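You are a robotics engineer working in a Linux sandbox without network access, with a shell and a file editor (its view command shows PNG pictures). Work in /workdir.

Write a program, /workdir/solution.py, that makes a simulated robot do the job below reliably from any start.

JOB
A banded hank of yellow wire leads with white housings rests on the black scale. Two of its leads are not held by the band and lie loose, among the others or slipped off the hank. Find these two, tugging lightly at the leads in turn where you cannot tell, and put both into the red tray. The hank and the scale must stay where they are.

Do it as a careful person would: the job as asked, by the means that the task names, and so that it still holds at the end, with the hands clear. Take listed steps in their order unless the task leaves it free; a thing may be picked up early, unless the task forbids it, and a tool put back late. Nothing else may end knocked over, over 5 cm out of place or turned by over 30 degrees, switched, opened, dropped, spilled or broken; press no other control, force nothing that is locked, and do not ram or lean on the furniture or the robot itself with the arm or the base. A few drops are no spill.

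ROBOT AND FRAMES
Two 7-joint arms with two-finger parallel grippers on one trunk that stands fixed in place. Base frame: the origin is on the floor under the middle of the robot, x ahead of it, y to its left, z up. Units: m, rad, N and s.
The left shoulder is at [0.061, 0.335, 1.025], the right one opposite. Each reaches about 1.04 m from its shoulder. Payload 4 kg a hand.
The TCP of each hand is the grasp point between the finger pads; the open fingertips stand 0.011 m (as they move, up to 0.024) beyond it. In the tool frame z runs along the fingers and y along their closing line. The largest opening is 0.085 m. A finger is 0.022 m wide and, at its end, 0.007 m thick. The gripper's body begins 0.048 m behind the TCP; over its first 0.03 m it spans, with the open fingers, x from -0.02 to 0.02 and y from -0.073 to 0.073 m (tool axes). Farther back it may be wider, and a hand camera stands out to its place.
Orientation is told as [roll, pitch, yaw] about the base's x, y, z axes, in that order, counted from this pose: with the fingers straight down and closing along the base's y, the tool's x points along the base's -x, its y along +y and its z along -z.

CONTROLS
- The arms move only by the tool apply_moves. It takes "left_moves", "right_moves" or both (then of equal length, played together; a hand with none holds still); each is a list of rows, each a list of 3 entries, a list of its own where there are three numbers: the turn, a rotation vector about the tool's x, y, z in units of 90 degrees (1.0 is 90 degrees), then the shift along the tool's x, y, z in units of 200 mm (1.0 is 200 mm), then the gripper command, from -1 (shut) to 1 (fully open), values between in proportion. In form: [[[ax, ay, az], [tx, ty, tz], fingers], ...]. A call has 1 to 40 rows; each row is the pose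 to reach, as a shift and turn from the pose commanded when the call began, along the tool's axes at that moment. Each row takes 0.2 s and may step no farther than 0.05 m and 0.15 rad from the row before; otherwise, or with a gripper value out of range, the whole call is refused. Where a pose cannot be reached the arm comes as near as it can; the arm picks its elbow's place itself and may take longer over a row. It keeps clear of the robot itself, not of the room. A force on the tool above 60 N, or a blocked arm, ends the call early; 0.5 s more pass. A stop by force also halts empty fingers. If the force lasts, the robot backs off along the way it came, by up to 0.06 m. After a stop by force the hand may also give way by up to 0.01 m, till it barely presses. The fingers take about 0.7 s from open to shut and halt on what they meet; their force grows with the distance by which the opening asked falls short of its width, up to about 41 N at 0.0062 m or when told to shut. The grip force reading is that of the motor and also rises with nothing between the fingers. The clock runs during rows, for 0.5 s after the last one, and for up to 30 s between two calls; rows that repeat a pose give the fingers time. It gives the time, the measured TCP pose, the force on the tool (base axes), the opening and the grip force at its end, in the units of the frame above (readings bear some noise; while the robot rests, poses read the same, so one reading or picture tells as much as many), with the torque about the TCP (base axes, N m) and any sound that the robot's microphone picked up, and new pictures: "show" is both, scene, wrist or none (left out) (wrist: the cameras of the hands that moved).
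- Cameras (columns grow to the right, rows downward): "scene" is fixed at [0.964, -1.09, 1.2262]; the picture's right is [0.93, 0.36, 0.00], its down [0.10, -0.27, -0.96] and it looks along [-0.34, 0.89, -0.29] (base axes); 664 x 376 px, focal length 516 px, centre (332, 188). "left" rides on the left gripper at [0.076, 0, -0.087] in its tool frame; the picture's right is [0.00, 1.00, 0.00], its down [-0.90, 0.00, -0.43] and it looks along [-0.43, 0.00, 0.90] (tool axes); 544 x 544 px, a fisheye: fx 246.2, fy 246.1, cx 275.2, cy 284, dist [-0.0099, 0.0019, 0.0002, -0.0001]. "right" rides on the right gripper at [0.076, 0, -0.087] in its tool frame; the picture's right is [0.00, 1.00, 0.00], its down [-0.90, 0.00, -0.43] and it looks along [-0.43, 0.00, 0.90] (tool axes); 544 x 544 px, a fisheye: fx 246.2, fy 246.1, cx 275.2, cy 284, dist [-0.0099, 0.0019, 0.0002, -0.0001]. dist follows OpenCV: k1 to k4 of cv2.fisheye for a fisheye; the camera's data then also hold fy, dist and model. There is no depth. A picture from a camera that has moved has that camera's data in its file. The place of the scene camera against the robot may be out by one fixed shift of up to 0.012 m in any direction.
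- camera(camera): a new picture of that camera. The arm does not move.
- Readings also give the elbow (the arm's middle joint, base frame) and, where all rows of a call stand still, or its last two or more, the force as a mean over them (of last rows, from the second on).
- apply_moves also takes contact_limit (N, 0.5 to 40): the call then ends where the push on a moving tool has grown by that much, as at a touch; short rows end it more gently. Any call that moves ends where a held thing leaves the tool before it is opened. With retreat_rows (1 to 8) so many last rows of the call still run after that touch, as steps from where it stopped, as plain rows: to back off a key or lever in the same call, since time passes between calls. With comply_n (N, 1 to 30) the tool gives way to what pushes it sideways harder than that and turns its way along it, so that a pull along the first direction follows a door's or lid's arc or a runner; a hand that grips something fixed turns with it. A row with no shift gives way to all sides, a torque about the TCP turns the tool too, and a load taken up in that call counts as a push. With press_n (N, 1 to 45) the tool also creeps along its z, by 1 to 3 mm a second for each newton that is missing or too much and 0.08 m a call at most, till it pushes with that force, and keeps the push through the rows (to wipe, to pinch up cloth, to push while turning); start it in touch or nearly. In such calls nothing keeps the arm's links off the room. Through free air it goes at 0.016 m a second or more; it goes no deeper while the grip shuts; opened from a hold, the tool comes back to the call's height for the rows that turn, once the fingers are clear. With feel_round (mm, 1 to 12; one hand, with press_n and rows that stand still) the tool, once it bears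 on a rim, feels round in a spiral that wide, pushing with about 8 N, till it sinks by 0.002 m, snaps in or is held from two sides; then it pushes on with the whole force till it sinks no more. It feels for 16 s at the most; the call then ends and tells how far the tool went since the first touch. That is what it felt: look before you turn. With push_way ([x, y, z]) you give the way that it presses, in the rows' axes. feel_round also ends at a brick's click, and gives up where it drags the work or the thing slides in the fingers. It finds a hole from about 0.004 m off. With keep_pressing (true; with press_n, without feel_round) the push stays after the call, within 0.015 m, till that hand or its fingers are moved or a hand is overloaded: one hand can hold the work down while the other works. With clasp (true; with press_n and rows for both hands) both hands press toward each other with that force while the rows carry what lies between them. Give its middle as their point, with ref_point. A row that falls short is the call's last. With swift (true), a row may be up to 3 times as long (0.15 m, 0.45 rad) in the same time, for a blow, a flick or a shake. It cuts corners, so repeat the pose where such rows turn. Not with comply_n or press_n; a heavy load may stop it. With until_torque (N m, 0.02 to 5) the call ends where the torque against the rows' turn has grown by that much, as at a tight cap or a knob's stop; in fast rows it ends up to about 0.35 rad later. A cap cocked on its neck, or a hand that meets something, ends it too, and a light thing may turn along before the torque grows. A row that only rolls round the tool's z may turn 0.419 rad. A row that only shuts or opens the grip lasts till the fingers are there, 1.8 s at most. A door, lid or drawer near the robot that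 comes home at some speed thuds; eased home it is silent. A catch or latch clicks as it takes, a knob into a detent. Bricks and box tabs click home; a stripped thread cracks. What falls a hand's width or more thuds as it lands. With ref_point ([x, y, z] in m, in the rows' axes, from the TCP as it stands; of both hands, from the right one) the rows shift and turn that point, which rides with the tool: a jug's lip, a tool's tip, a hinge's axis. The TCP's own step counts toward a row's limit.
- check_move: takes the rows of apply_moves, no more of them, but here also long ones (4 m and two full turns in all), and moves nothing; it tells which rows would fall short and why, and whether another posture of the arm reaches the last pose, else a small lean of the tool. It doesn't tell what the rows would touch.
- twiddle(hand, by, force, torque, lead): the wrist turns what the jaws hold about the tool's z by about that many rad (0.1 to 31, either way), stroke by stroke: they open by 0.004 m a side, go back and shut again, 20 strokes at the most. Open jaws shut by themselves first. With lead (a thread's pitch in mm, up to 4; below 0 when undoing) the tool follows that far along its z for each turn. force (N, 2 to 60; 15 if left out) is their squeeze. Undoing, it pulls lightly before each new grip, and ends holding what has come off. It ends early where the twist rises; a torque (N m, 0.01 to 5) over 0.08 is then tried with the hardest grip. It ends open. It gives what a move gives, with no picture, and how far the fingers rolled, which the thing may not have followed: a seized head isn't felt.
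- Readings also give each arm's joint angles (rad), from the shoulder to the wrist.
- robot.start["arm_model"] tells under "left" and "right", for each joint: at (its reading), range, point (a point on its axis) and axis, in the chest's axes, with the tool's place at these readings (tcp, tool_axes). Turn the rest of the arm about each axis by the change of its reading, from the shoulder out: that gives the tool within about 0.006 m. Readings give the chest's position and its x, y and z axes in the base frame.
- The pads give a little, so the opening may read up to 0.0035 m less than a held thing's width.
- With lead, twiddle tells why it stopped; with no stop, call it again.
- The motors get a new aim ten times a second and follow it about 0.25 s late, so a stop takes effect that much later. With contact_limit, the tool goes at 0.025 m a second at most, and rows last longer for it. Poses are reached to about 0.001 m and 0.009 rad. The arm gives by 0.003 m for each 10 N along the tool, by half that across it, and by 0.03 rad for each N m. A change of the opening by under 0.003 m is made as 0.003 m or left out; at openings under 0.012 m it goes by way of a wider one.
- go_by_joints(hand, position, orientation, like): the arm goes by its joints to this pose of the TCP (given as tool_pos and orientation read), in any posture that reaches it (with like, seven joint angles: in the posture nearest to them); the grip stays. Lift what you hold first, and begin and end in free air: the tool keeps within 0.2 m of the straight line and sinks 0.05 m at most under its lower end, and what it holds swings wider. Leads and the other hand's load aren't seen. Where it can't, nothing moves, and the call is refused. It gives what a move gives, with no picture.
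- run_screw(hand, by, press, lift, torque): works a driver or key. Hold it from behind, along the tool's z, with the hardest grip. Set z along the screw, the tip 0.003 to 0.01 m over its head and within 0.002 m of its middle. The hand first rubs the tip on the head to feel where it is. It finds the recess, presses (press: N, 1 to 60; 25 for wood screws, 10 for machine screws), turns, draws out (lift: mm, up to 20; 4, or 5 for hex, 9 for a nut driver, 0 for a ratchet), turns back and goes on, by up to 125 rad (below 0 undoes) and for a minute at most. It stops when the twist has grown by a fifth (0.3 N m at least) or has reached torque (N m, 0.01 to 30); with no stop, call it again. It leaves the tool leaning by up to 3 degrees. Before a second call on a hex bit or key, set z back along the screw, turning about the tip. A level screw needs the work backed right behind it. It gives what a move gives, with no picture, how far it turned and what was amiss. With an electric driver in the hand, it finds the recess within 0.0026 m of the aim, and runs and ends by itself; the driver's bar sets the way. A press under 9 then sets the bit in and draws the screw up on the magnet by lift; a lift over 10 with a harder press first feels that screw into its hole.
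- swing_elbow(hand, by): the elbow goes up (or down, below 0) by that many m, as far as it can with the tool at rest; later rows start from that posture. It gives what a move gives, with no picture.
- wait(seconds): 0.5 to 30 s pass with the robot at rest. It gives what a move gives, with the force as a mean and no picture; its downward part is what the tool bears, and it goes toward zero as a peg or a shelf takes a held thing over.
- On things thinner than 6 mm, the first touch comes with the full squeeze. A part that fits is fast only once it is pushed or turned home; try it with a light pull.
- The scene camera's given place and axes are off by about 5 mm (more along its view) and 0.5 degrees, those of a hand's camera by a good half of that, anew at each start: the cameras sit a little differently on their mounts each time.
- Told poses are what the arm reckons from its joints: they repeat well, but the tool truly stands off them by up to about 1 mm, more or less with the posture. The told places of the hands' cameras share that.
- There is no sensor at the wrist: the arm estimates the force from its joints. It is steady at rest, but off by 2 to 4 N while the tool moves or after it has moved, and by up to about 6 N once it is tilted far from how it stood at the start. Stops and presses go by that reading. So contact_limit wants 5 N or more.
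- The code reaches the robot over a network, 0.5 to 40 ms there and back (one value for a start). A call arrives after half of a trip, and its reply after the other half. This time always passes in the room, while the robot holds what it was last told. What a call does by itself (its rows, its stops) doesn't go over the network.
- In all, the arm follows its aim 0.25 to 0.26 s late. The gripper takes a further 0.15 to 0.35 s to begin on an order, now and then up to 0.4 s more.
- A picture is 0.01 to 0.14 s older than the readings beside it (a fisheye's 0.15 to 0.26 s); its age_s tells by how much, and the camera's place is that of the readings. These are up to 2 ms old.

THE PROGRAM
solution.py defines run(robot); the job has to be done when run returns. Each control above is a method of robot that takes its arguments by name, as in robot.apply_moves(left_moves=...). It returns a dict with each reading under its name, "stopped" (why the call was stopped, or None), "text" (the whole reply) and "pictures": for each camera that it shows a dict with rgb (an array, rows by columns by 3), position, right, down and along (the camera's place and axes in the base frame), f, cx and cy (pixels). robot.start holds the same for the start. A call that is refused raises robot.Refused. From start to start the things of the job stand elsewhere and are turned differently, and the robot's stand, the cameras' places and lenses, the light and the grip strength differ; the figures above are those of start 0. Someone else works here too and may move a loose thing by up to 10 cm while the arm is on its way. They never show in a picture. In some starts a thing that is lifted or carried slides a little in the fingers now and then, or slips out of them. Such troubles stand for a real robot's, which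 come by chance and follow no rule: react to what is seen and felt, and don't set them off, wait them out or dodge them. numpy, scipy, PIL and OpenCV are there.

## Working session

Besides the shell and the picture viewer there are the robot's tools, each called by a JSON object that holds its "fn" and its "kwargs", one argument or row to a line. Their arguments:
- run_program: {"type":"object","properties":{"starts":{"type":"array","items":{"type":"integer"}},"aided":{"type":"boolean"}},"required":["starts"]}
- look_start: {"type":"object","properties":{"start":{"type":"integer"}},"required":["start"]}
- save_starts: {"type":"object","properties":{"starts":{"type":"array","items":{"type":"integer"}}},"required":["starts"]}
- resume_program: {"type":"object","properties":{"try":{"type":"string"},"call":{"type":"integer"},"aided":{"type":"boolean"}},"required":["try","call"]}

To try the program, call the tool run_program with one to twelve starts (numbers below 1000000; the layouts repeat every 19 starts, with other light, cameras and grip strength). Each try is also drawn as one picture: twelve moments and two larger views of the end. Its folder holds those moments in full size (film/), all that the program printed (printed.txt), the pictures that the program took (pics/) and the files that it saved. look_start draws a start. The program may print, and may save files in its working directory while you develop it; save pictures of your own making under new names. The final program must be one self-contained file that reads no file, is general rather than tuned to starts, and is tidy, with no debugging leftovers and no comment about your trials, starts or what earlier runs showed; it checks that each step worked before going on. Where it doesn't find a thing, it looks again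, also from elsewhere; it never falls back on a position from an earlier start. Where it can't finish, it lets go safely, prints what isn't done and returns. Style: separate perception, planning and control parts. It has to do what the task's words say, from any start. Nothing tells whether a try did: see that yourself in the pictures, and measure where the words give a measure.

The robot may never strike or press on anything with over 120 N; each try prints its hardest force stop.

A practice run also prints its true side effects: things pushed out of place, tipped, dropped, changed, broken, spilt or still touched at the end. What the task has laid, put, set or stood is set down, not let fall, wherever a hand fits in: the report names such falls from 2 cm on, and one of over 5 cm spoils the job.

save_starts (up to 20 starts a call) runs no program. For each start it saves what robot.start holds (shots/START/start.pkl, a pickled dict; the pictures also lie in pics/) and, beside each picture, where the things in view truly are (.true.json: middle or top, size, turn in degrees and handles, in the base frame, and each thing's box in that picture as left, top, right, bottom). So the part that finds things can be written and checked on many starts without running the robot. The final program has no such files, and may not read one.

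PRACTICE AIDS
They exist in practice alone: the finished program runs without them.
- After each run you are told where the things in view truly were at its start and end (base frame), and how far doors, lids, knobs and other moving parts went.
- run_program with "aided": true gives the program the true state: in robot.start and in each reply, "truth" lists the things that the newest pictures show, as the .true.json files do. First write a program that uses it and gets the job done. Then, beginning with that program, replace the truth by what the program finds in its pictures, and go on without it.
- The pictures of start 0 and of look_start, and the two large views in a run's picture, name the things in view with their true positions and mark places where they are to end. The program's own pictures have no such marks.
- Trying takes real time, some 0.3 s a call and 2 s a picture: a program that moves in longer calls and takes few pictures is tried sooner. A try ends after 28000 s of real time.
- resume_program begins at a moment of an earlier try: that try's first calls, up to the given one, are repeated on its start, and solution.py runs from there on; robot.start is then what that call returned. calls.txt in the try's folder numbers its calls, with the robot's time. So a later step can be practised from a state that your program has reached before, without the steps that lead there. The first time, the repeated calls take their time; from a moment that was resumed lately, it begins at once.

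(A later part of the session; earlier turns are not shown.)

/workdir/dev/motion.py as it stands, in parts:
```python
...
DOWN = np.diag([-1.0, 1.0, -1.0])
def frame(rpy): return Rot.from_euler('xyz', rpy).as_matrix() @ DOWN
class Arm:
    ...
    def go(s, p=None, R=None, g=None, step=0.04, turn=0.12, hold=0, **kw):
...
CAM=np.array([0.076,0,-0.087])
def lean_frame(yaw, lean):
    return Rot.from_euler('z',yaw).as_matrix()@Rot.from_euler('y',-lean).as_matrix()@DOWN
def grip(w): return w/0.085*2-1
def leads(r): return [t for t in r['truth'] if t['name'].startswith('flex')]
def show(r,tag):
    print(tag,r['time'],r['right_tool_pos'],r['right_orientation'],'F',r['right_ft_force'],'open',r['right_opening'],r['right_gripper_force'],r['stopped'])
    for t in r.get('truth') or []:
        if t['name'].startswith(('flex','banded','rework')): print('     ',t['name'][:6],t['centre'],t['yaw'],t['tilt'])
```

View /workdir/runs/004_start0/film.png

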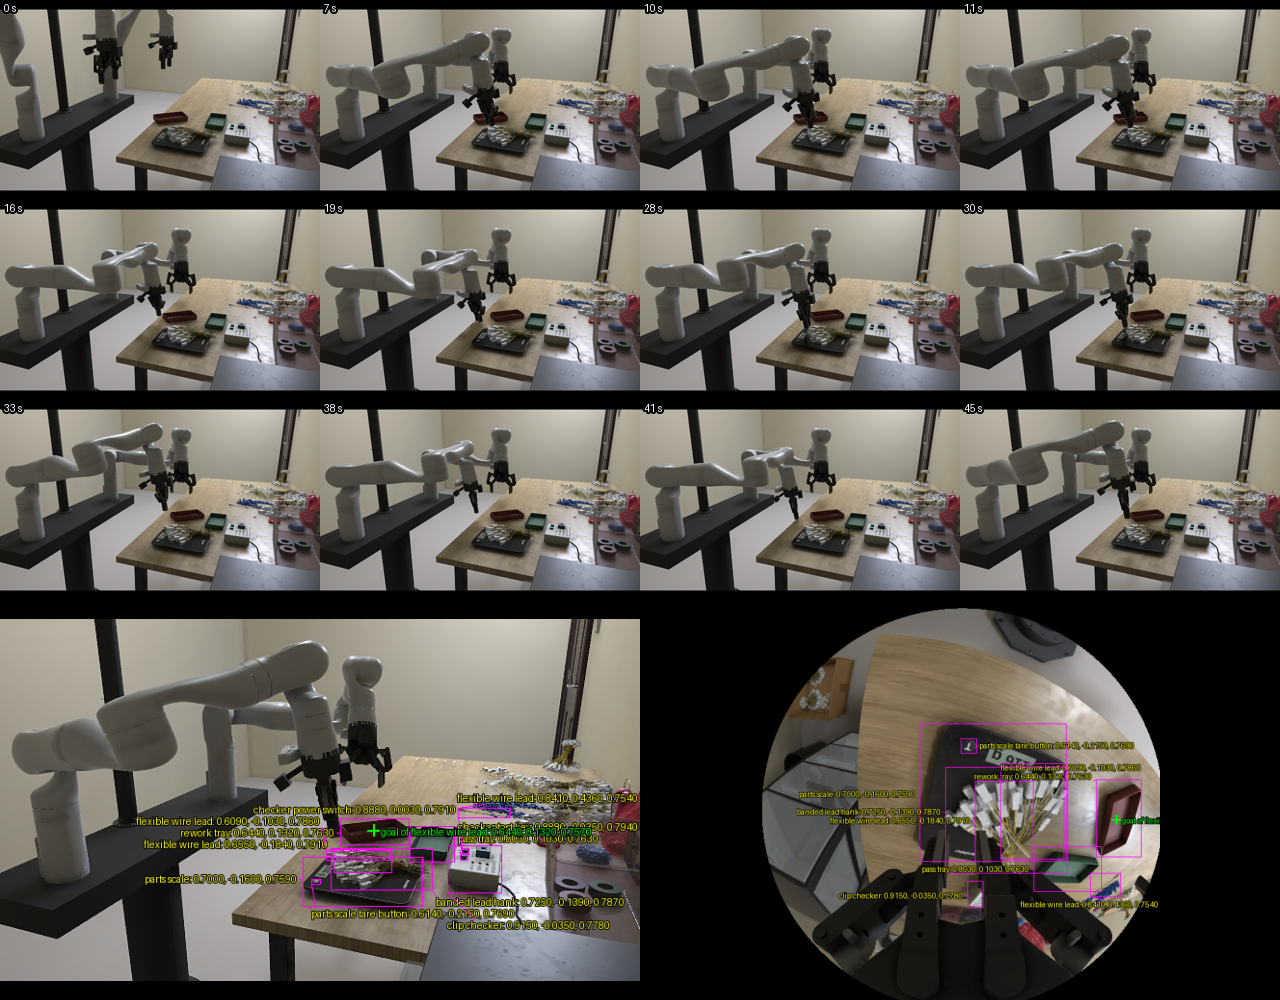

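```bash
cd /workdir; python3 -c "
from PIL import Image
import numpy as np
f=['002_right','025_right','026_right','028_right','027_left','029_left']
W=Image.new('RGB',(3*660,2*660))
for i,n in enumerate(f):
    im=Image.open('runs/004_start0/pics/'+n+'.png').crop((165,180,385,400) if 'right' in n else (140,120,400,380)).resize((660,660),Image.BICUBIC)
    W.paste(Image.fromarray(np.clip(np.array(im)*1.4,0,255).astype('uint8')),((i%3)*660,(i//3)*660))
W.save('pics/m.png')
"
```

```text
(no output)
```

View /workdir/pics/m.png

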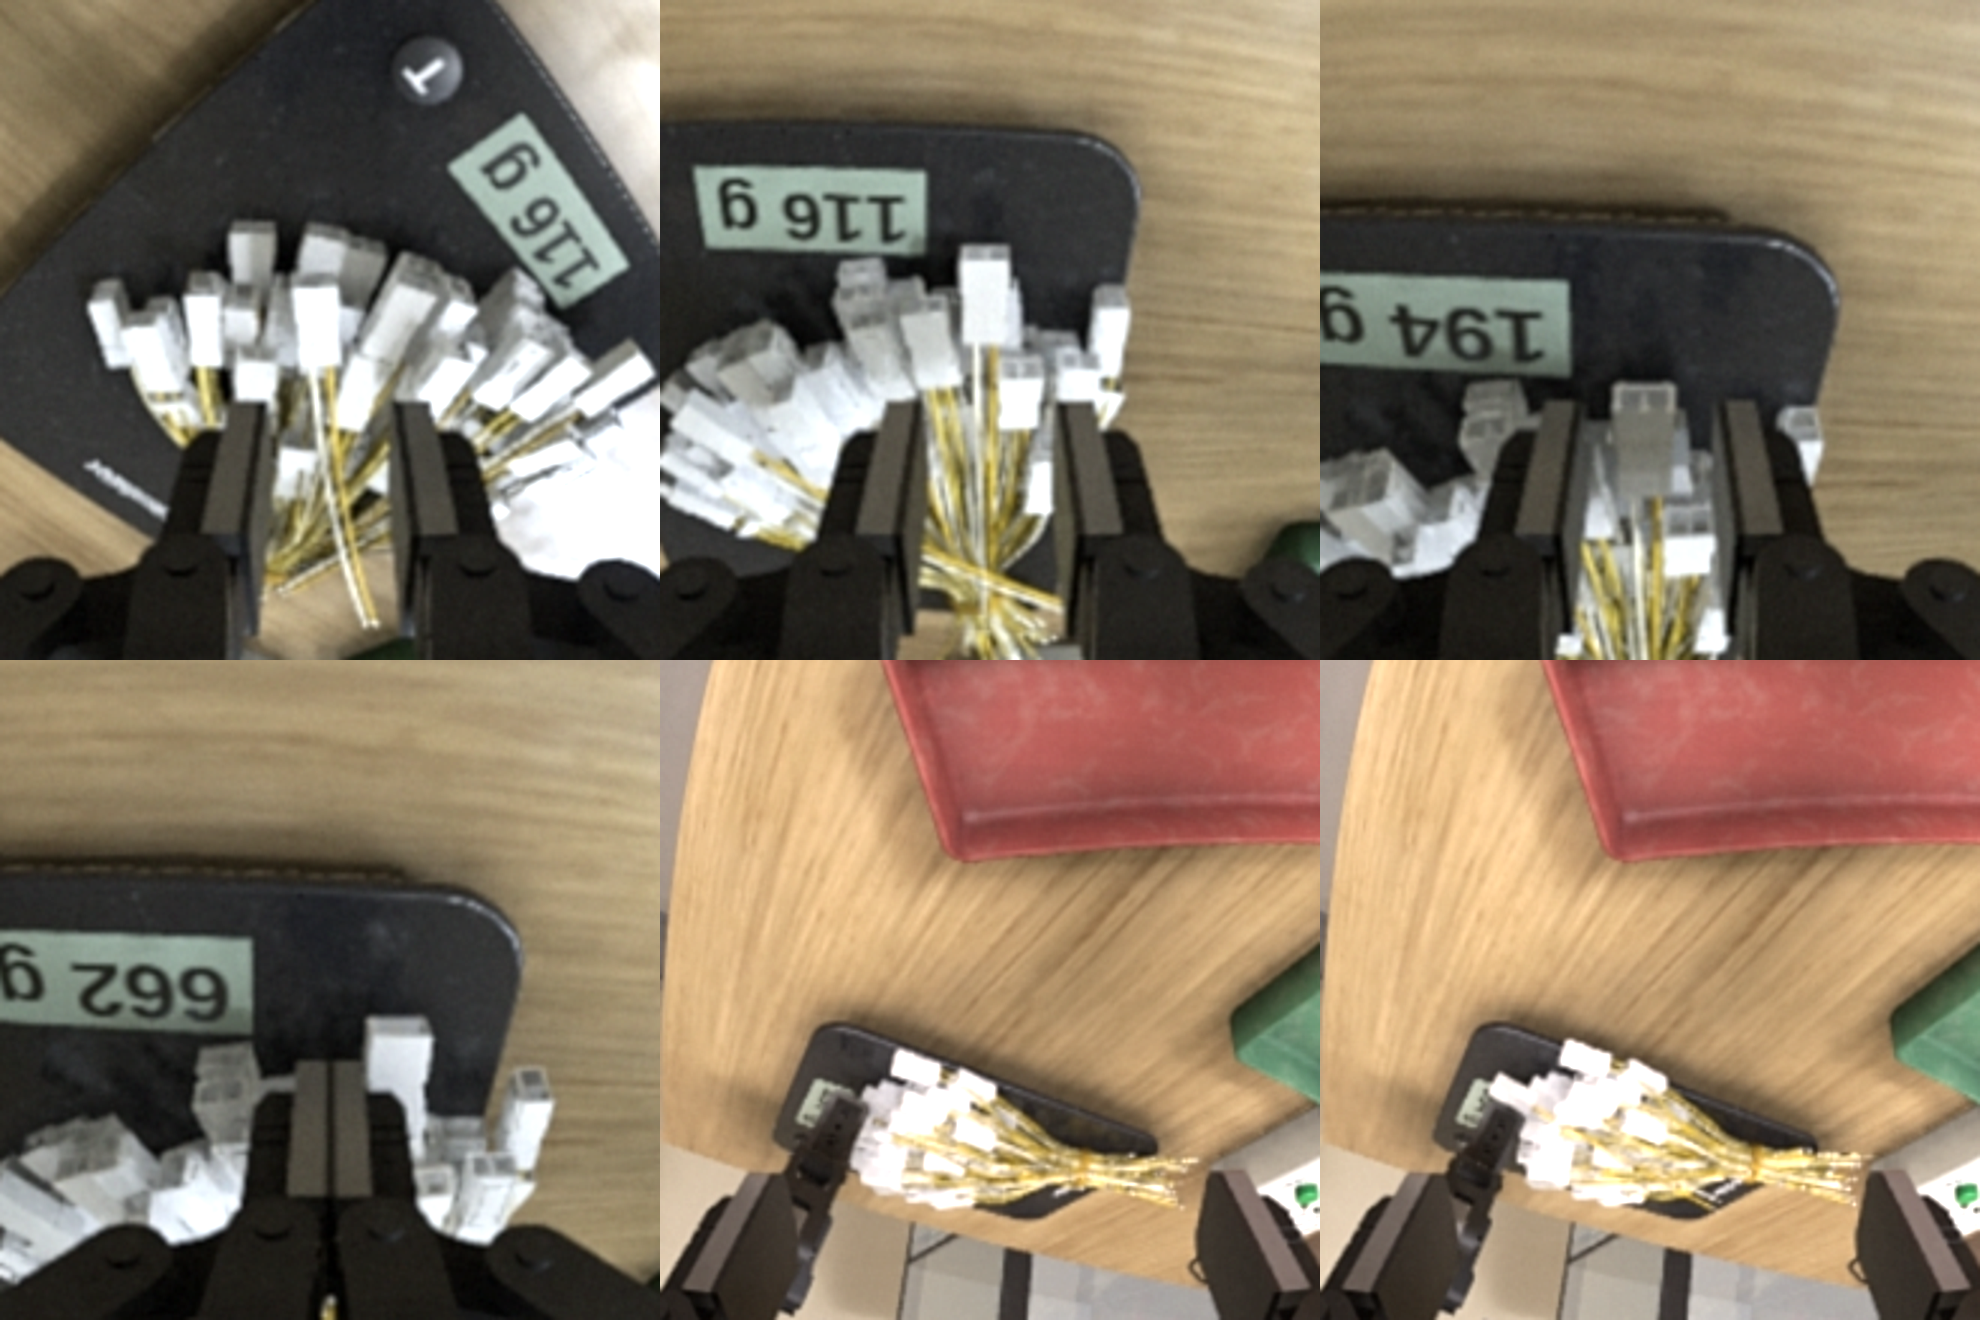

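```bash
cd /workdir; cat >> dev/motion.py <<'E'
def over_frame(yaw, lean):
    return Rot.from_euler('z',yaw).as_matrix()@Rot.from_euler('y',-lean).as_matrix()@Rot.from_euler('z',np.pi).as_matrix()@DOWN
E
cat dev/motion.py > solution.py; cat >> solution.py <<'E'
def run(robot):
    T={t['name']:t for t in robot.start['truth']}
    a=Arm(robot,'right'); b=Arm(robot,'left')
    c=np.array(T['parts scale']['centre'])
    L=sorted([l for l in leads(robot.start) if np.linalg.norm(l['centre']-c)<0.2],key=lambda t:-t['centre'][2])
    a.go(a.p,frame([0,0,-1.5]))
    a.go([c[0]-0.1,c[1],0.92],over_frame(0,0.44))
    out=[]
    def shot(cam,R):
        p=c*[1,1,0]+cam-R@CAM
        r=a.go(p,R,hold=1)
        print(p.round(3),r['right_tool_pos'],r['right_joint angles'],r['time'])
        q=robot.camera(camera='right')
        out.append((q['pictures']['right'],q.get('truth')))
    for x,y in [(-0.08,-0.04),(-0.08,0.02),(-0.08,0.08),(-0.02,0.08),(-0.02,0.02),(-0.02,-0.04),(0.04,-0.04),(0.04,0.02),(0.04,0.08)]:
        shot([x,y,0.93],over_frame(0,0.15))
    pickle.dump(out,open('views.pkl','wb'))
    for i,l in enumerate(L):
        b.go([c[0]-0.04,c[1]+0.25,0.87],lean_frame(-1.45,0.7))
        h=np.array(l['centre']); yaw=np.radians(l['yaw']+90)
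        R=over_frame(yaw,0.2); z=R[:,2]; u=np.array([np.cos(yaw),np.sin(yaw),0])
        tip=h+[0,0,-0.003]-0.008*u if i==0 else h+[0,0,-0.005]-0.014*u
        p=tip-0.024*z
        show(a.go(p+[0,0,0.05],R,grip(0.018),hold=2,show='both'),'above')
        show(a.go(p+[0,0,0.015],R,show='both'),'near')
        show(a.go(p,R,contact_limit=6,show='both'),'down'); robot.camera(camera='left')
        show(a.go(p,R,-1,hold=3,show='both'),'shut'); robot.camera(camera='left')
        show(a.go(p-0.01*u+[0,0,0.003],R,step=0.004,show='both'),'tug'); robot.camera(camera='left')
        show(a.go(p-0.01*u+[0,0,0.04],R,step=0.01,show='both'),'lift'); robot.camera(camera='left')
        show(a.go(p-0.01*u+[0,0,0.08],R,step=0.01,show='both'),'lift'); robot.camera(camera='left')
        r=b.go([0.55,0.4,0.9],lean_frame(-1.45,0.7),show='both')
        tray={t['name']:t for t in r['truth']}['rework tray']
        ty=np.radians((tray['yaw']+90)%180-90)+(0.35 if i==0 else -0.35)
        u=np.array([np.cos(ty),np.sin(ty),0]); R=over_frame(ty,0.2); z=R[:,2]
        tip=np.array(tray['centre'])-0.062*u; tip[2]=0.757
        p=tip-0.024*z
        show(a.go(p+[0,0,0.1],R,step=0.02,show='both'),'over'); robot.camera(camera='left')
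        show(a.go(p+[0,0,0.04],R,step=0.02,show='both'),'low'); robot.camera(camera='left')
        show(a.go(p,R,contact_limit=6,show='both'),'down'); robot.camera(camera='left')
        show(a.go(a.p,R,grip(0.017),hold=2,show='both'),'open')
        show(a.go(p+[0,0,0.1],R,step=0.02,show='both'),'up'); robot.camera(camera='left')
        a.go([c[0]-0.05,c[1]-0.05,0.9],over_frame(0.3,0.2),show='both')
E
```

```text
(no output)
```

{"fn": "run_program", "kwargs": {
  "starts": [18],
  "aided": true
}}

```text
start 18: the program ran to its end; ended at 64 s after 68 calls; force stops 0; side effects: none; picture: runs/005_start18/film.png
truly, at the start (base frame, m): flexible wire lead middle [0.672, -0.139, 0.792], turned -38.0 degrees; rework tray middle [0.594, 0.072, 0.763], turned -30.0 degrees; flexible wire lead middle [0.624, -0.064, 0.788], turned -87.0 degrees; banded lead hank middle [0.735, -0.1, 0.787], turned -90.0 degrees; parts scale middle [0.7, -0.11, 0.759], turned -90.0 degrees; parts scale tare button middle [0.614, -0.165, 0.769], slid to -0.0 (shut 0.0, open 0.002); pass tray middle [0.803, 0.153, 0.763], turned -90.0 degrees
truly, at the end (base frame, m): flexible wire lead middle [0.539, 0.079, 0.759], turned -101.0 degrees; rework tray middle [0.592, 0.068, 0.763], turned -27.0 degrees; flexible wire lead middle [0.578, 0.102, 0.76], turned 122.0 degrees; banded lead hank middle [0.734, -0.103, 0.787], turned -93.0 degrees; parts scale middle [0.7, -0.11, 0.759], turned -90.0 degrees; parts scale tare button middle [0.614, -0.165, 0.769], slid to -0.0 (shut 0.0, open 0.002); pass tray middle [0.803, 0.153, 0.763], turned -90.0 degrees; checker test key middle [0.888, 0.015, 0.794], slid to -0.0 (shut 0.0, open 0.003); checker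 power switch middle [0.888, 0.053, 0.791], turned to -12.0 degrees (shut -12.0, open 12.0); clip checker middle [0.915, 0.015, 0.778], turned -90.0 degrees; flexible wire lead middle [0.841, 0.486, 0.754], turned 80.0 degrees
truly, parts that move: parts scale tare button slides from 0 (shut) to 2 (open) mm: -0 at the start, -0 to -0 on the way, -0 at the end; checker test key slides from 0 (shut) to 3 (open) mm: -0 at the start, -0 to -0 on the way, -0 at the end; checker power switch turns from -12 (shut) to 12 (open) degrees: -12 at the start, -12 to -12 on the way, -12 at the end

      flexib [0.538, 0.079, 0.759] -99.0 85
      rework [0.592, 0.068, 0.763] -27.0 0
      flexib [0.612, -0.064, 0.828] -87.0 87
      banded [0.734, -0.103, 0.787] -93.0 0
      flexib [0.841, 0.486, 0.754] 80.0 90
lift 53.3 [0.5952, -0.0657, 0.8865] [0.003, 0.201, -3.086] F [0.5, 0.4, -2.3] open 0.0109 40.5 None
      flexib [0.538, 0.079, 0.759] -99.0 85
      rework [0.592, 0.068, 0.763] -27.0 0
      flexib [0.613, -0.064, 0.868] -87.0 87
      banded [0.734, -0.103, 0.787] -93.0 0
      flexib [0.841, 0.486, 0.754] 80.0 90
over 56.6 [0.5541, 0.1021, 0.8824] [-0.033, 0.178, 2.269] F [-2.7, -25.6, 4.9] open 0.0109 40.1 None
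      flexib [0.538, 0.079, 0.759] -99.0 85
      rework [0.592, 0.068, 0.763] -27.0 0
      flexib [0.565, 0.089, 0.86] -140.0 93
      banded [0.734, -0.103, 0.787] -93.0 0
      flexib [0.841, 0.486, 0.754] 80.0 90
low 57.9 [0.5504, 0.119, 0.8451] [-0.037, 0.183, 2.311] F [0.1, -20.6, 19.4] open 0.0109 39.7 None
      flexib [0.538, 0.079, 0.759] -99.0 85
      rework [0.592, 0.068, 0.763] -27.0 0
      flexib [0.562, 0.107, 0.823] -137.0 93
      banded [0.734, -0.103, 0.787] -93.0 0
      flexib [0.841, 0.486, 0.754] 80.0 90
stopped stopped in row 2 (right hand): the force on the tool changed by as much as was asked (hand on the other arm); the commanded pose now lies on the row's line, as far along as the tool got
down 58.9 [0.5518, 0.1175, 0.8423] [-0.028, 0.187, 2.309] F [-0.2, 0.6, -0.9] open 0.0109 39.6 stopped in row 2 (right hand): the force on the tool changed by as much as was asked (hand on the other arm); the commanded pose now lies on the row's line, as far along as the tool got
      flexib [0.538, 0.079, 0.759] -99.0 85
      rework [0.592, 0.068, 0.763] -27.0 0
      flexib [0.563, 0.105, 0.82] -137.0 93
      banded [0.734, -0.103, 0.787] -93.0 0
      flexib [0.841, 0.486, 0.754] 80.0 90
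open 60.1 [0.5523, 0.1166, 0.8431] [-0.007, 0.194, 2.318] F [-2.3, -1.8, -0.2] open 0.0168 0.1 None
      flexib [0.539, 0.079, 0.759] -101.0 95
      rework [0.592, 0.068, 0.763] -27.0 0
      flexib [0.578, 0.102, 0.76] 122.0 86
      banded [0.734, -0.103, 0.787] -93.0 0
      flexib [0.841, 0.486, 0.754] 80.0 90
up 61.0 [0.5462, 0.1183, 0.8797] [0.009, 0.201, 2.321] F [-0.3, 0.1, 0.3] open 0.0168 0.1 None
      flexib [0.539, 0.079, 0.759] -101.0 95
      rework [0.592, 0.068, 0.763] -27.0 0
      flexib [0.578, 0.102, 0.76] 122.0 86
      banded [0.734, -0.103, 0.787] -93.0 0
      flexib [0.841, 0.486, 0.754] 80.0 90
```

```bash
cd /workdir; grep -v "0.841, 0.486" runs/005_start18/printed.txt | cut -c1-220 | head -120; ls runs/005_start18/pics | grep png | tr '\n' ' '
```

```text
[ 0.558 -0.15   0.833] [0.5581, -0.1494, 0.833] [0.319, 0.665, -0.087, 1.672, 0.175, 0.668, -0.517] 8.0
[ 0.558 -0.09   0.833] [0.5577, -0.0898, 0.8318] [0.442, 0.716, -0.07, 1.567, 0.169, 0.74, -0.613] 9.1
[ 0.558 -0.03   0.833] [0.5575, -0.0297, 0.8321] [0.543, 0.771, -0.079, 1.447, 0.197, 0.815, -0.724] 10.3
[ 0.618 -0.03   0.833] [0.619, -0.031, 0.8338] [0.478, 0.871, -0.091, 1.227, 0.18, 0.922, -0.635] 11.4
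[ 0.618 -0.09   0.833] [0.6175, -0.0896, 0.8327] [0.384, 0.813, -0.098, 1.358, 0.182, 0.843, -0.559] 12.6
[ 0.618 -0.15   0.833] [0.6177, -0.1503, 0.8328] [0.271, 0.77, -0.11, 1.45, 0.178, 0.789, -0.461] 13.7
[ 0.678 -0.15   0.833] [0.6777, -0.15, 0.8324] [0.255, 0.89, -0.108, 1.192, 0.173, 0.93, -0.408] 14.8
[ 0.678 -0.09   0.833] [0.6777, -0.0898, 0.8326] [0.353, 0.937, -0.098, 1.086, 0.162, 0.991, -0.483] 16.0
[ 0.678 -0.03   0.833] [0.6784, -0.0293, 0.8325] [0.449, 1.002, -0.082, 0.942, 0.157, 1.073, -0.555] 17.1
above 22.6 [0.6637, -0.1496, 0.8629] [0.002, 0.206, -2.236] F [-0.2, 0.7, -0.4] open 0.0182 0.1 None
      flexib [0.672, -0.139, 0.792] -38.0 87
      rework [0.594, 0.072, 0.763] -30.0 0
      flexib [0.624, -0.064, 0.788] -87.0 88
      banded [0.735, -0.1, 0.787] -90.0 0
near 23.5 [0.6637, -0.1491, 0.8269] [-0.002, 0.199, -2.236] F [0.6, 1.4, -1.0] open 0.0182 0.0 None
      flexib [0.672, -0.139, 0.792] -38.0 87
      rework [0.594, 0.072, 0.763] -30.0 0
      flexib [0.624, -0.064, 0.788] -87.0 88
      banded [0.735, -0.1, 0.787] -90.0 0
down 24.7 [0.6653, -0.1489, 0.815] [-0.002, 0.203, -2.235] F [-0.7, 0.0, 3.7] open 0.0182 0.2 None
      flexib [0.672, -0.138, 0.792] -38.0 87
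      rework [0.594, 0.072, 0.763] -30.0 0
      flexib [0.624, -0.064, 0.788] -87.0 88
      banded [0.736, -0.099, 0.787] -90.0 0
shut 26.0 [0.6639, -0.1494, 0.8113] [0.008, 0.2, -2.234] F [0.0, 0.3, 3.4] open 0.0109 39.2 None
      flexib [0.671, -0.138, 0.792] -38.0 86
      rework [0.594, 0.072, 0.763] -30.0 0
      flexib [0.624, -0.064, 0.788] -87.0 88
      banded [0.736, -0.099, 0.787] -90.0 0
tug 27.2 [0.6576, -0.1569, 0.8136] [-0.005, 0.197, -2.236] F [0.4, 1.5, -0.7] open 0.0109 39.7 None
      flexib [0.665, -0.146, 0.794] -38.0 86
      rework [0.594, 0.072, 0.763] -30.0 0
      flexib [0.624, -0.064, 0.788] -89.0 88
      banded [0.734, -0.103, 0.787] -92.0 0
lift 28.5 [0.6584, -0.1572, 0.8536] [-0.002, 0.199, -2.23] F [-0.5, 0.8, -2.2] open 0.0109 39.3 None
      flexib [0.666, -0.146, 0.834] -38.0 86
      rework [0.594, 0.072, 0.763] -30.0 0
      flexib [0.624, -0.064, 0.788] -89.0 88
      banded [0.734, -0.103, 0.787] -92.0 0
lift 29.9 [0.6578, -0.1567, 0.8921] [-0.003, 0.199, -2.23] F [-0.4, 0.2, -0.6] open 0.0109 40.4 None
      flexib [0.665, -0.145, 0.873] -38.0 86
      rework [0.594, 0.072, 0.763] -30.0 0
      flexib [0.624, -0.064, 0.788] -89.0 88
      banded [0.734, -0.103, 0.787] -92.0 0
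over 34.3 [0.5288, 0.0844, 0.879] [0.003, 0.204, 2.965] F [-0.6, 0.5, -0.3] open 0.0109 40.0 None
      flexib [0.541, 0.082, 0.86] -100.0 85
      rework [0.594, 0.072, 0.763] -30.0 0
      flexib [0.624, -0.064, 0.788] -89.0 88
      banded [0.734, -0.103, 0.787] -92.0 0
low 35.5 [0.5289, 0.0836, 0.8206] [-0.002, 0.199, 2.963] F [-0.2, 0.5, 0.0] open 0.0109 39.6 None
      flexib [0.541, 0.082, 0.801] -100.0 86
      rework [0.594, 0.072, 0.763] -30.0 0
      flexib [0.624, -0.064, 0.788] -89.0 88
      banded [0.734, -0.103, 0.787] -92.0 0
down 38.4 [0.5281, 0.0839, 0.7806] [-0.003, 0.199, 2.972] F [-0.5, -0.7, 0.4] open 0.0109 40.1 None
      flexib [0.54, 0.082, 0.761] -100.0 86
      rework [0.593, 0.07, 0.763] -28.0 0
      flexib [0.624, -0.064, 0.788] -89.0 88
      banded [0.734, -0.103, 0.787] -92.0 0
open 40.3 [0.5282, 0.0838, 0.7806] [0.005, 0.202, 2.965] F [0.2, -0.3, -0.3] open 0.0168 0.0 None
      flexib [0.539, 0.08, 0.759] -99.0 85
      rework [0.592, 0.069, 0.763] -27.0 0
      flexib [0.624, -0.064, 0.788] -89.0 88
      banded [0.734, -0.103, 0.787] -92.0 0
up 41.8 [0.5278, 0.083, 0.8809] [0.002, 0.204, 2.974] F [-0.9, 1.0, -1.3] open 0.0168 0.1 None
      flexib [0.538, 0.079, 0.759] -99.0 85
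      rework [0.592, 0.068, 0.763] -27.0 0
      flexib [0.624, -0.064, 0.788] -89.0 88
      banded [0.734, -0.103, 0.787] -92.0 0
above 46.0 [0.6059, -0.0652, 0.8569] [-0.002, 0.2, -3.093] F [0.3, 0.1, 0.5] open 0.0168 0.2 None
      flexib [0.538, 0.079, 0.759] -99.0 85
      rework [0.592, 0.068, 0.763] -27.0 0
      flexib [0.624, -0.064, 0.788] -89.0 88
      banded [0.734, -0.103, 0.787] -92.0 0
near 46.9 [0.6049, -0.0651, 0.8212] [-0.002, 0.199, -3.091] F [0.3, -0.9, -0.3] open 0.0168 0.1 None
      flexib [0.538, 0.079, 0.759] -99.0 85
      rework [0.592, 0.068, 0.763] -27.0 0
      flexib [0.624, -0.064, 0.788] -89.0 88
      banded [0.734, -0.103, 0.787] -92.0 0
down 48.1 [0.6052, -0.0649, 0.8069] [-0.002, 0.199, -3.091] F [-0.5, -0.8, 0.9] open 0.0165 0.1 None
      flexib [0.538, 0.079, 0.759] -99.0 85
      rework [0.592, 0.068, 0.763] -27.0 0
      flexib [0.624, -0.064, 0.788] -89.0 88
      banded [0.734, -0.103, 0.787] -92.0 0
shut 49.4 [0.6059, -0.0645, 0.8067] [-0.002, 0.199, -3.091] F [-1.1, -0.8, 0.3] open 0.0109 40.9 None
      flexib [0.538, 0.079, 0.759] -99.0 85
      rework [0.592, 0.068, 0.763] -27.0 0
      flexib [0.623, -0.063, 0.788] -87.0 88
      banded [0.734, -0.103, 0.787] -93.0 0
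tug 50.6 [0.5954, -0.066, 0.8093] [0.003, 0.201, -3.086] F [1.5, -0.1, 0.3] open 0.0109 39.9 None
      flexib [0.538, 0.079, 0.759] -99.0 85
      rework [0.592, 0.068, 0.763] -27.0 0
      flexib [0.613, -0.064, 0.791] -87.0 87
      banded [0.734, -0.103, 0.787] -93.0 0
lift 52.0 [0.5951, -0.0655, 0.8466] [0.003, 0.201, -3.086] F [0.6, 0.5, -0.8] open 0.0109 40.4 None
      flexib [0.538, 0.079, 0.759] -99.0 85
      rework [0.592, 0.068, 0.763] -27.0 0
      flexib [0.612, -0.064, 0.828] -87.0 87
      banded [0.734, -0.103, 0.787] -93.0 0
lift 53.3 [0.5952, -0.0657, 0.8865] [0.003, 0.201, -3.086] F [0.5, 0.4, -2.3] open 0.0109 40.5 None
      flexib [0.538, 0.079, 0.759] -99.0 85
      rework [0.592, 0.068, 0.763] -27.0 0
      flexib [0.613, -0.064, 0.868] -87.0 87
      banded [0.734, -0.103, 0.787] -93.0 0
over 56.6 [0.5541, 0.1021, 0.8824] [-0.033, 0.178, 2.269] F [-2.7, -25.6, 4.9] open 0.0109 40.1 None
      flexib [0.538, 0.079, 0.759] -99.0 85
      rework [0.592, 0.068, 0.763] -27.0 0
      flexib [0.565, 0.089, 0.86] -140.0 93
      banded [0.734, -0.103, 0.787] -93.0 0
low 57.9 [0.5504, 0.119, 0.8451] [-0.037, 0.183, 2.311] F [0.1, -20.6, 19.4] open 0.0109 39.7 None
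      flexib [0.538, 0.079, 0.759] -99.0 85
      rework [0.592, 0.068, 0.763] -27.0 0
      flexib [0.562, 0.107, 0.823] -137.0 93
      banded [0.734, -0.103, 0.787] -93.0 0
stopped stopped in row 2 (right hand): the force on the tool changed by as much as was asked (hand on the other arm); the commanded pose now lies on the row's line, as far along as the tool got
down 58.9 [0.5518, 0.1175, 0.8423] [-0.028, 0.187, 2.309] F [-0.2, 0.6, -0.9] open 0.0109 39.6 stopped in row 2 (right hand): the force on the tool changed by as much as was asked (hand on the other arm); the commanded p
      flexib [0.538, 0.079, 0.759] -99.0 85
      rework [0.592, 0.068, 0.763] -27.0 0
      flexib [0.563, 0.105, 0.82] -137.0 93
      banded [0.734, -0.103, 0.787] -93.0 0
000_left.png 000_right.png 000_scene.png 005_right.png 007_right.png 009_right.png 011_right.png 014_right.png 016_right.png 018_right.png 020_right.png 022_right.png 025_right.png 025_scene.png 026_right.png 026_scene.png 027_right.png 027_scene.png 028_left.png 029_right.png 029_scene.png 030_left.png 031_right.png 031_scene.png 032_left.png 033_right.png 033_scene.png 034_left.png 035_right.png 035_scene.png 036_left.png 037_left.png 037_scene.png 038_right.png 038_scene.png 039_left.png 040_right.png 040_scene.png 041_left.png 042_right.png 042_scene.png 043_left.png 044_right.png 044_scene.png 045_right.png 045_scene.png 046_left.png 047_right.png 047_scene.png 049_right.png 049_scene.png 050_right.png 050_scene.png 051_right.png 051_scene.png 052_left.png 053_right.png 053_scene.png 054_left.png 055_right.png 055_scene.png 056_left.png 057_right.png 057_scene.png 058_left.png 059_right.png 059_scene.png 060_left.png 061_left.png 061_scene.png 062_right.png 062_scene.png 063_left.png 064_right.png 064_scene.png 065_left.png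 066_right.png 066_scene.png 067_left.png 068_right.png 068_scene.png 069_right.png 069_scene.png 070_left.png 071_right.png 071_scene.png 
```

View /workdir/runs/005_start18/film.png

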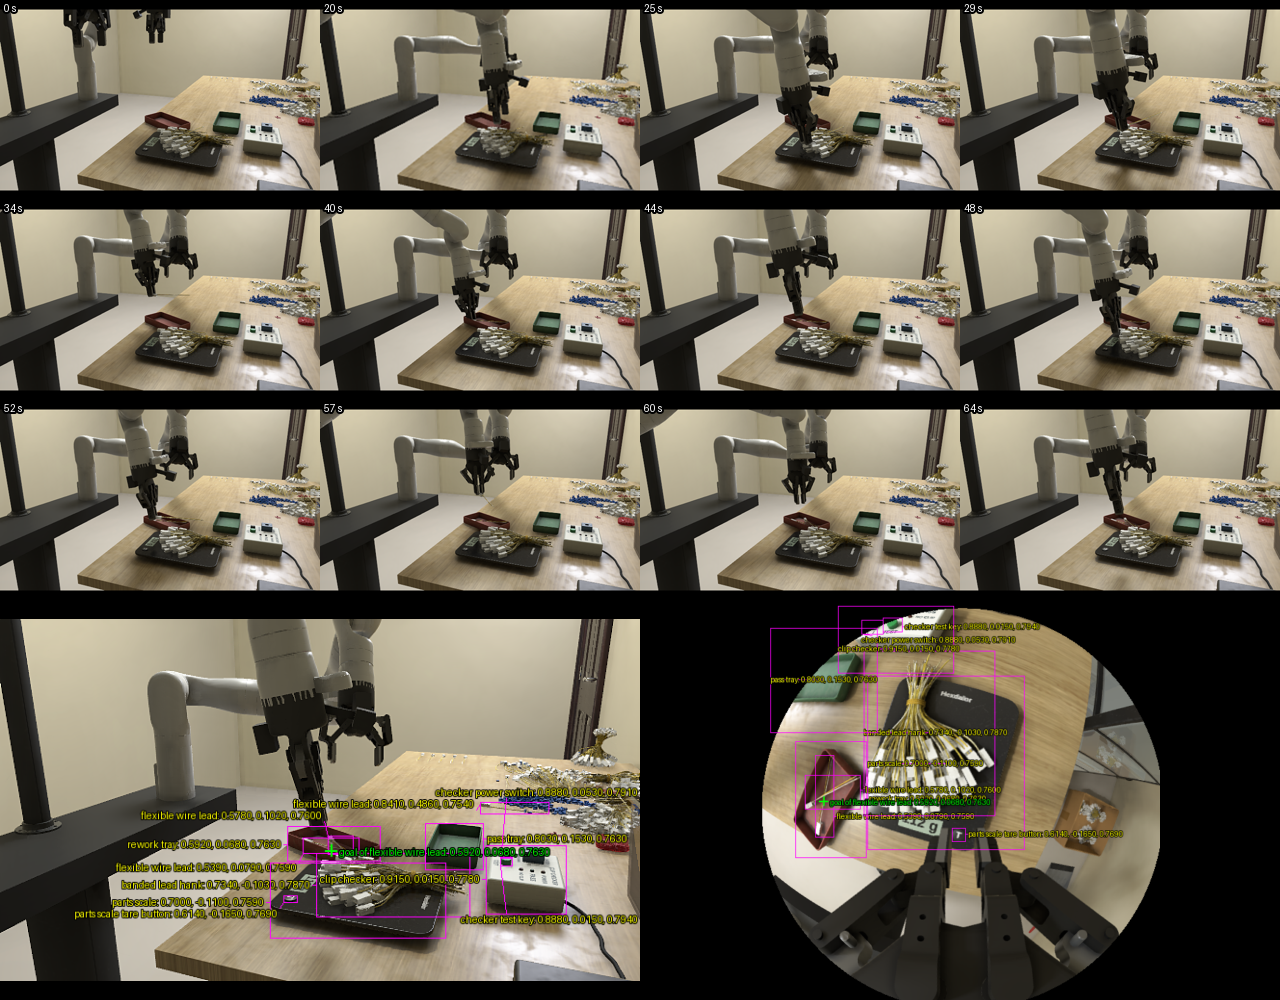

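```bash
cd /workdir; python3 -c "
from PIL import Image
import numpy as np
f=['025_right','027_right','029_right','031_right','035_right','040_right','042_right','045_right','049_right','053_right','055_right','069_right']
W=Image.new('RGB',(4*500,3*660))
for i,n in enumerate(f):
    im=Image.open('runs/005_start18/pics/'+n+'.png').crop((125,10,425,406)).resize((500,660),Image.BICUBIC)
    W.paste(Image.fromarray(np.clip(np.array(im)*1.2,0,255).astype('uint8')),((i%4)*500,(i//4)*660))
W.save('pics/m.png')
f=['034_left','036_left','060_left','041_left','043_left','046_left']
W=Image.new('RGB',(3*660,2*660))
for i,n in enumerate(f):
    im=Image.open('runs/005_start18/pics/'+n+'.png').crop((120,80,420,380)).resize((660,660),Image.BICUBIC)
    W.paste(Image.fromarray(np.clip(np.array(im)*1.2,0,255).astype('uint8')),((i%3)*660,(i//3)*660))
W.save('pics/m2.png')
"
```

```text
(no output)
```

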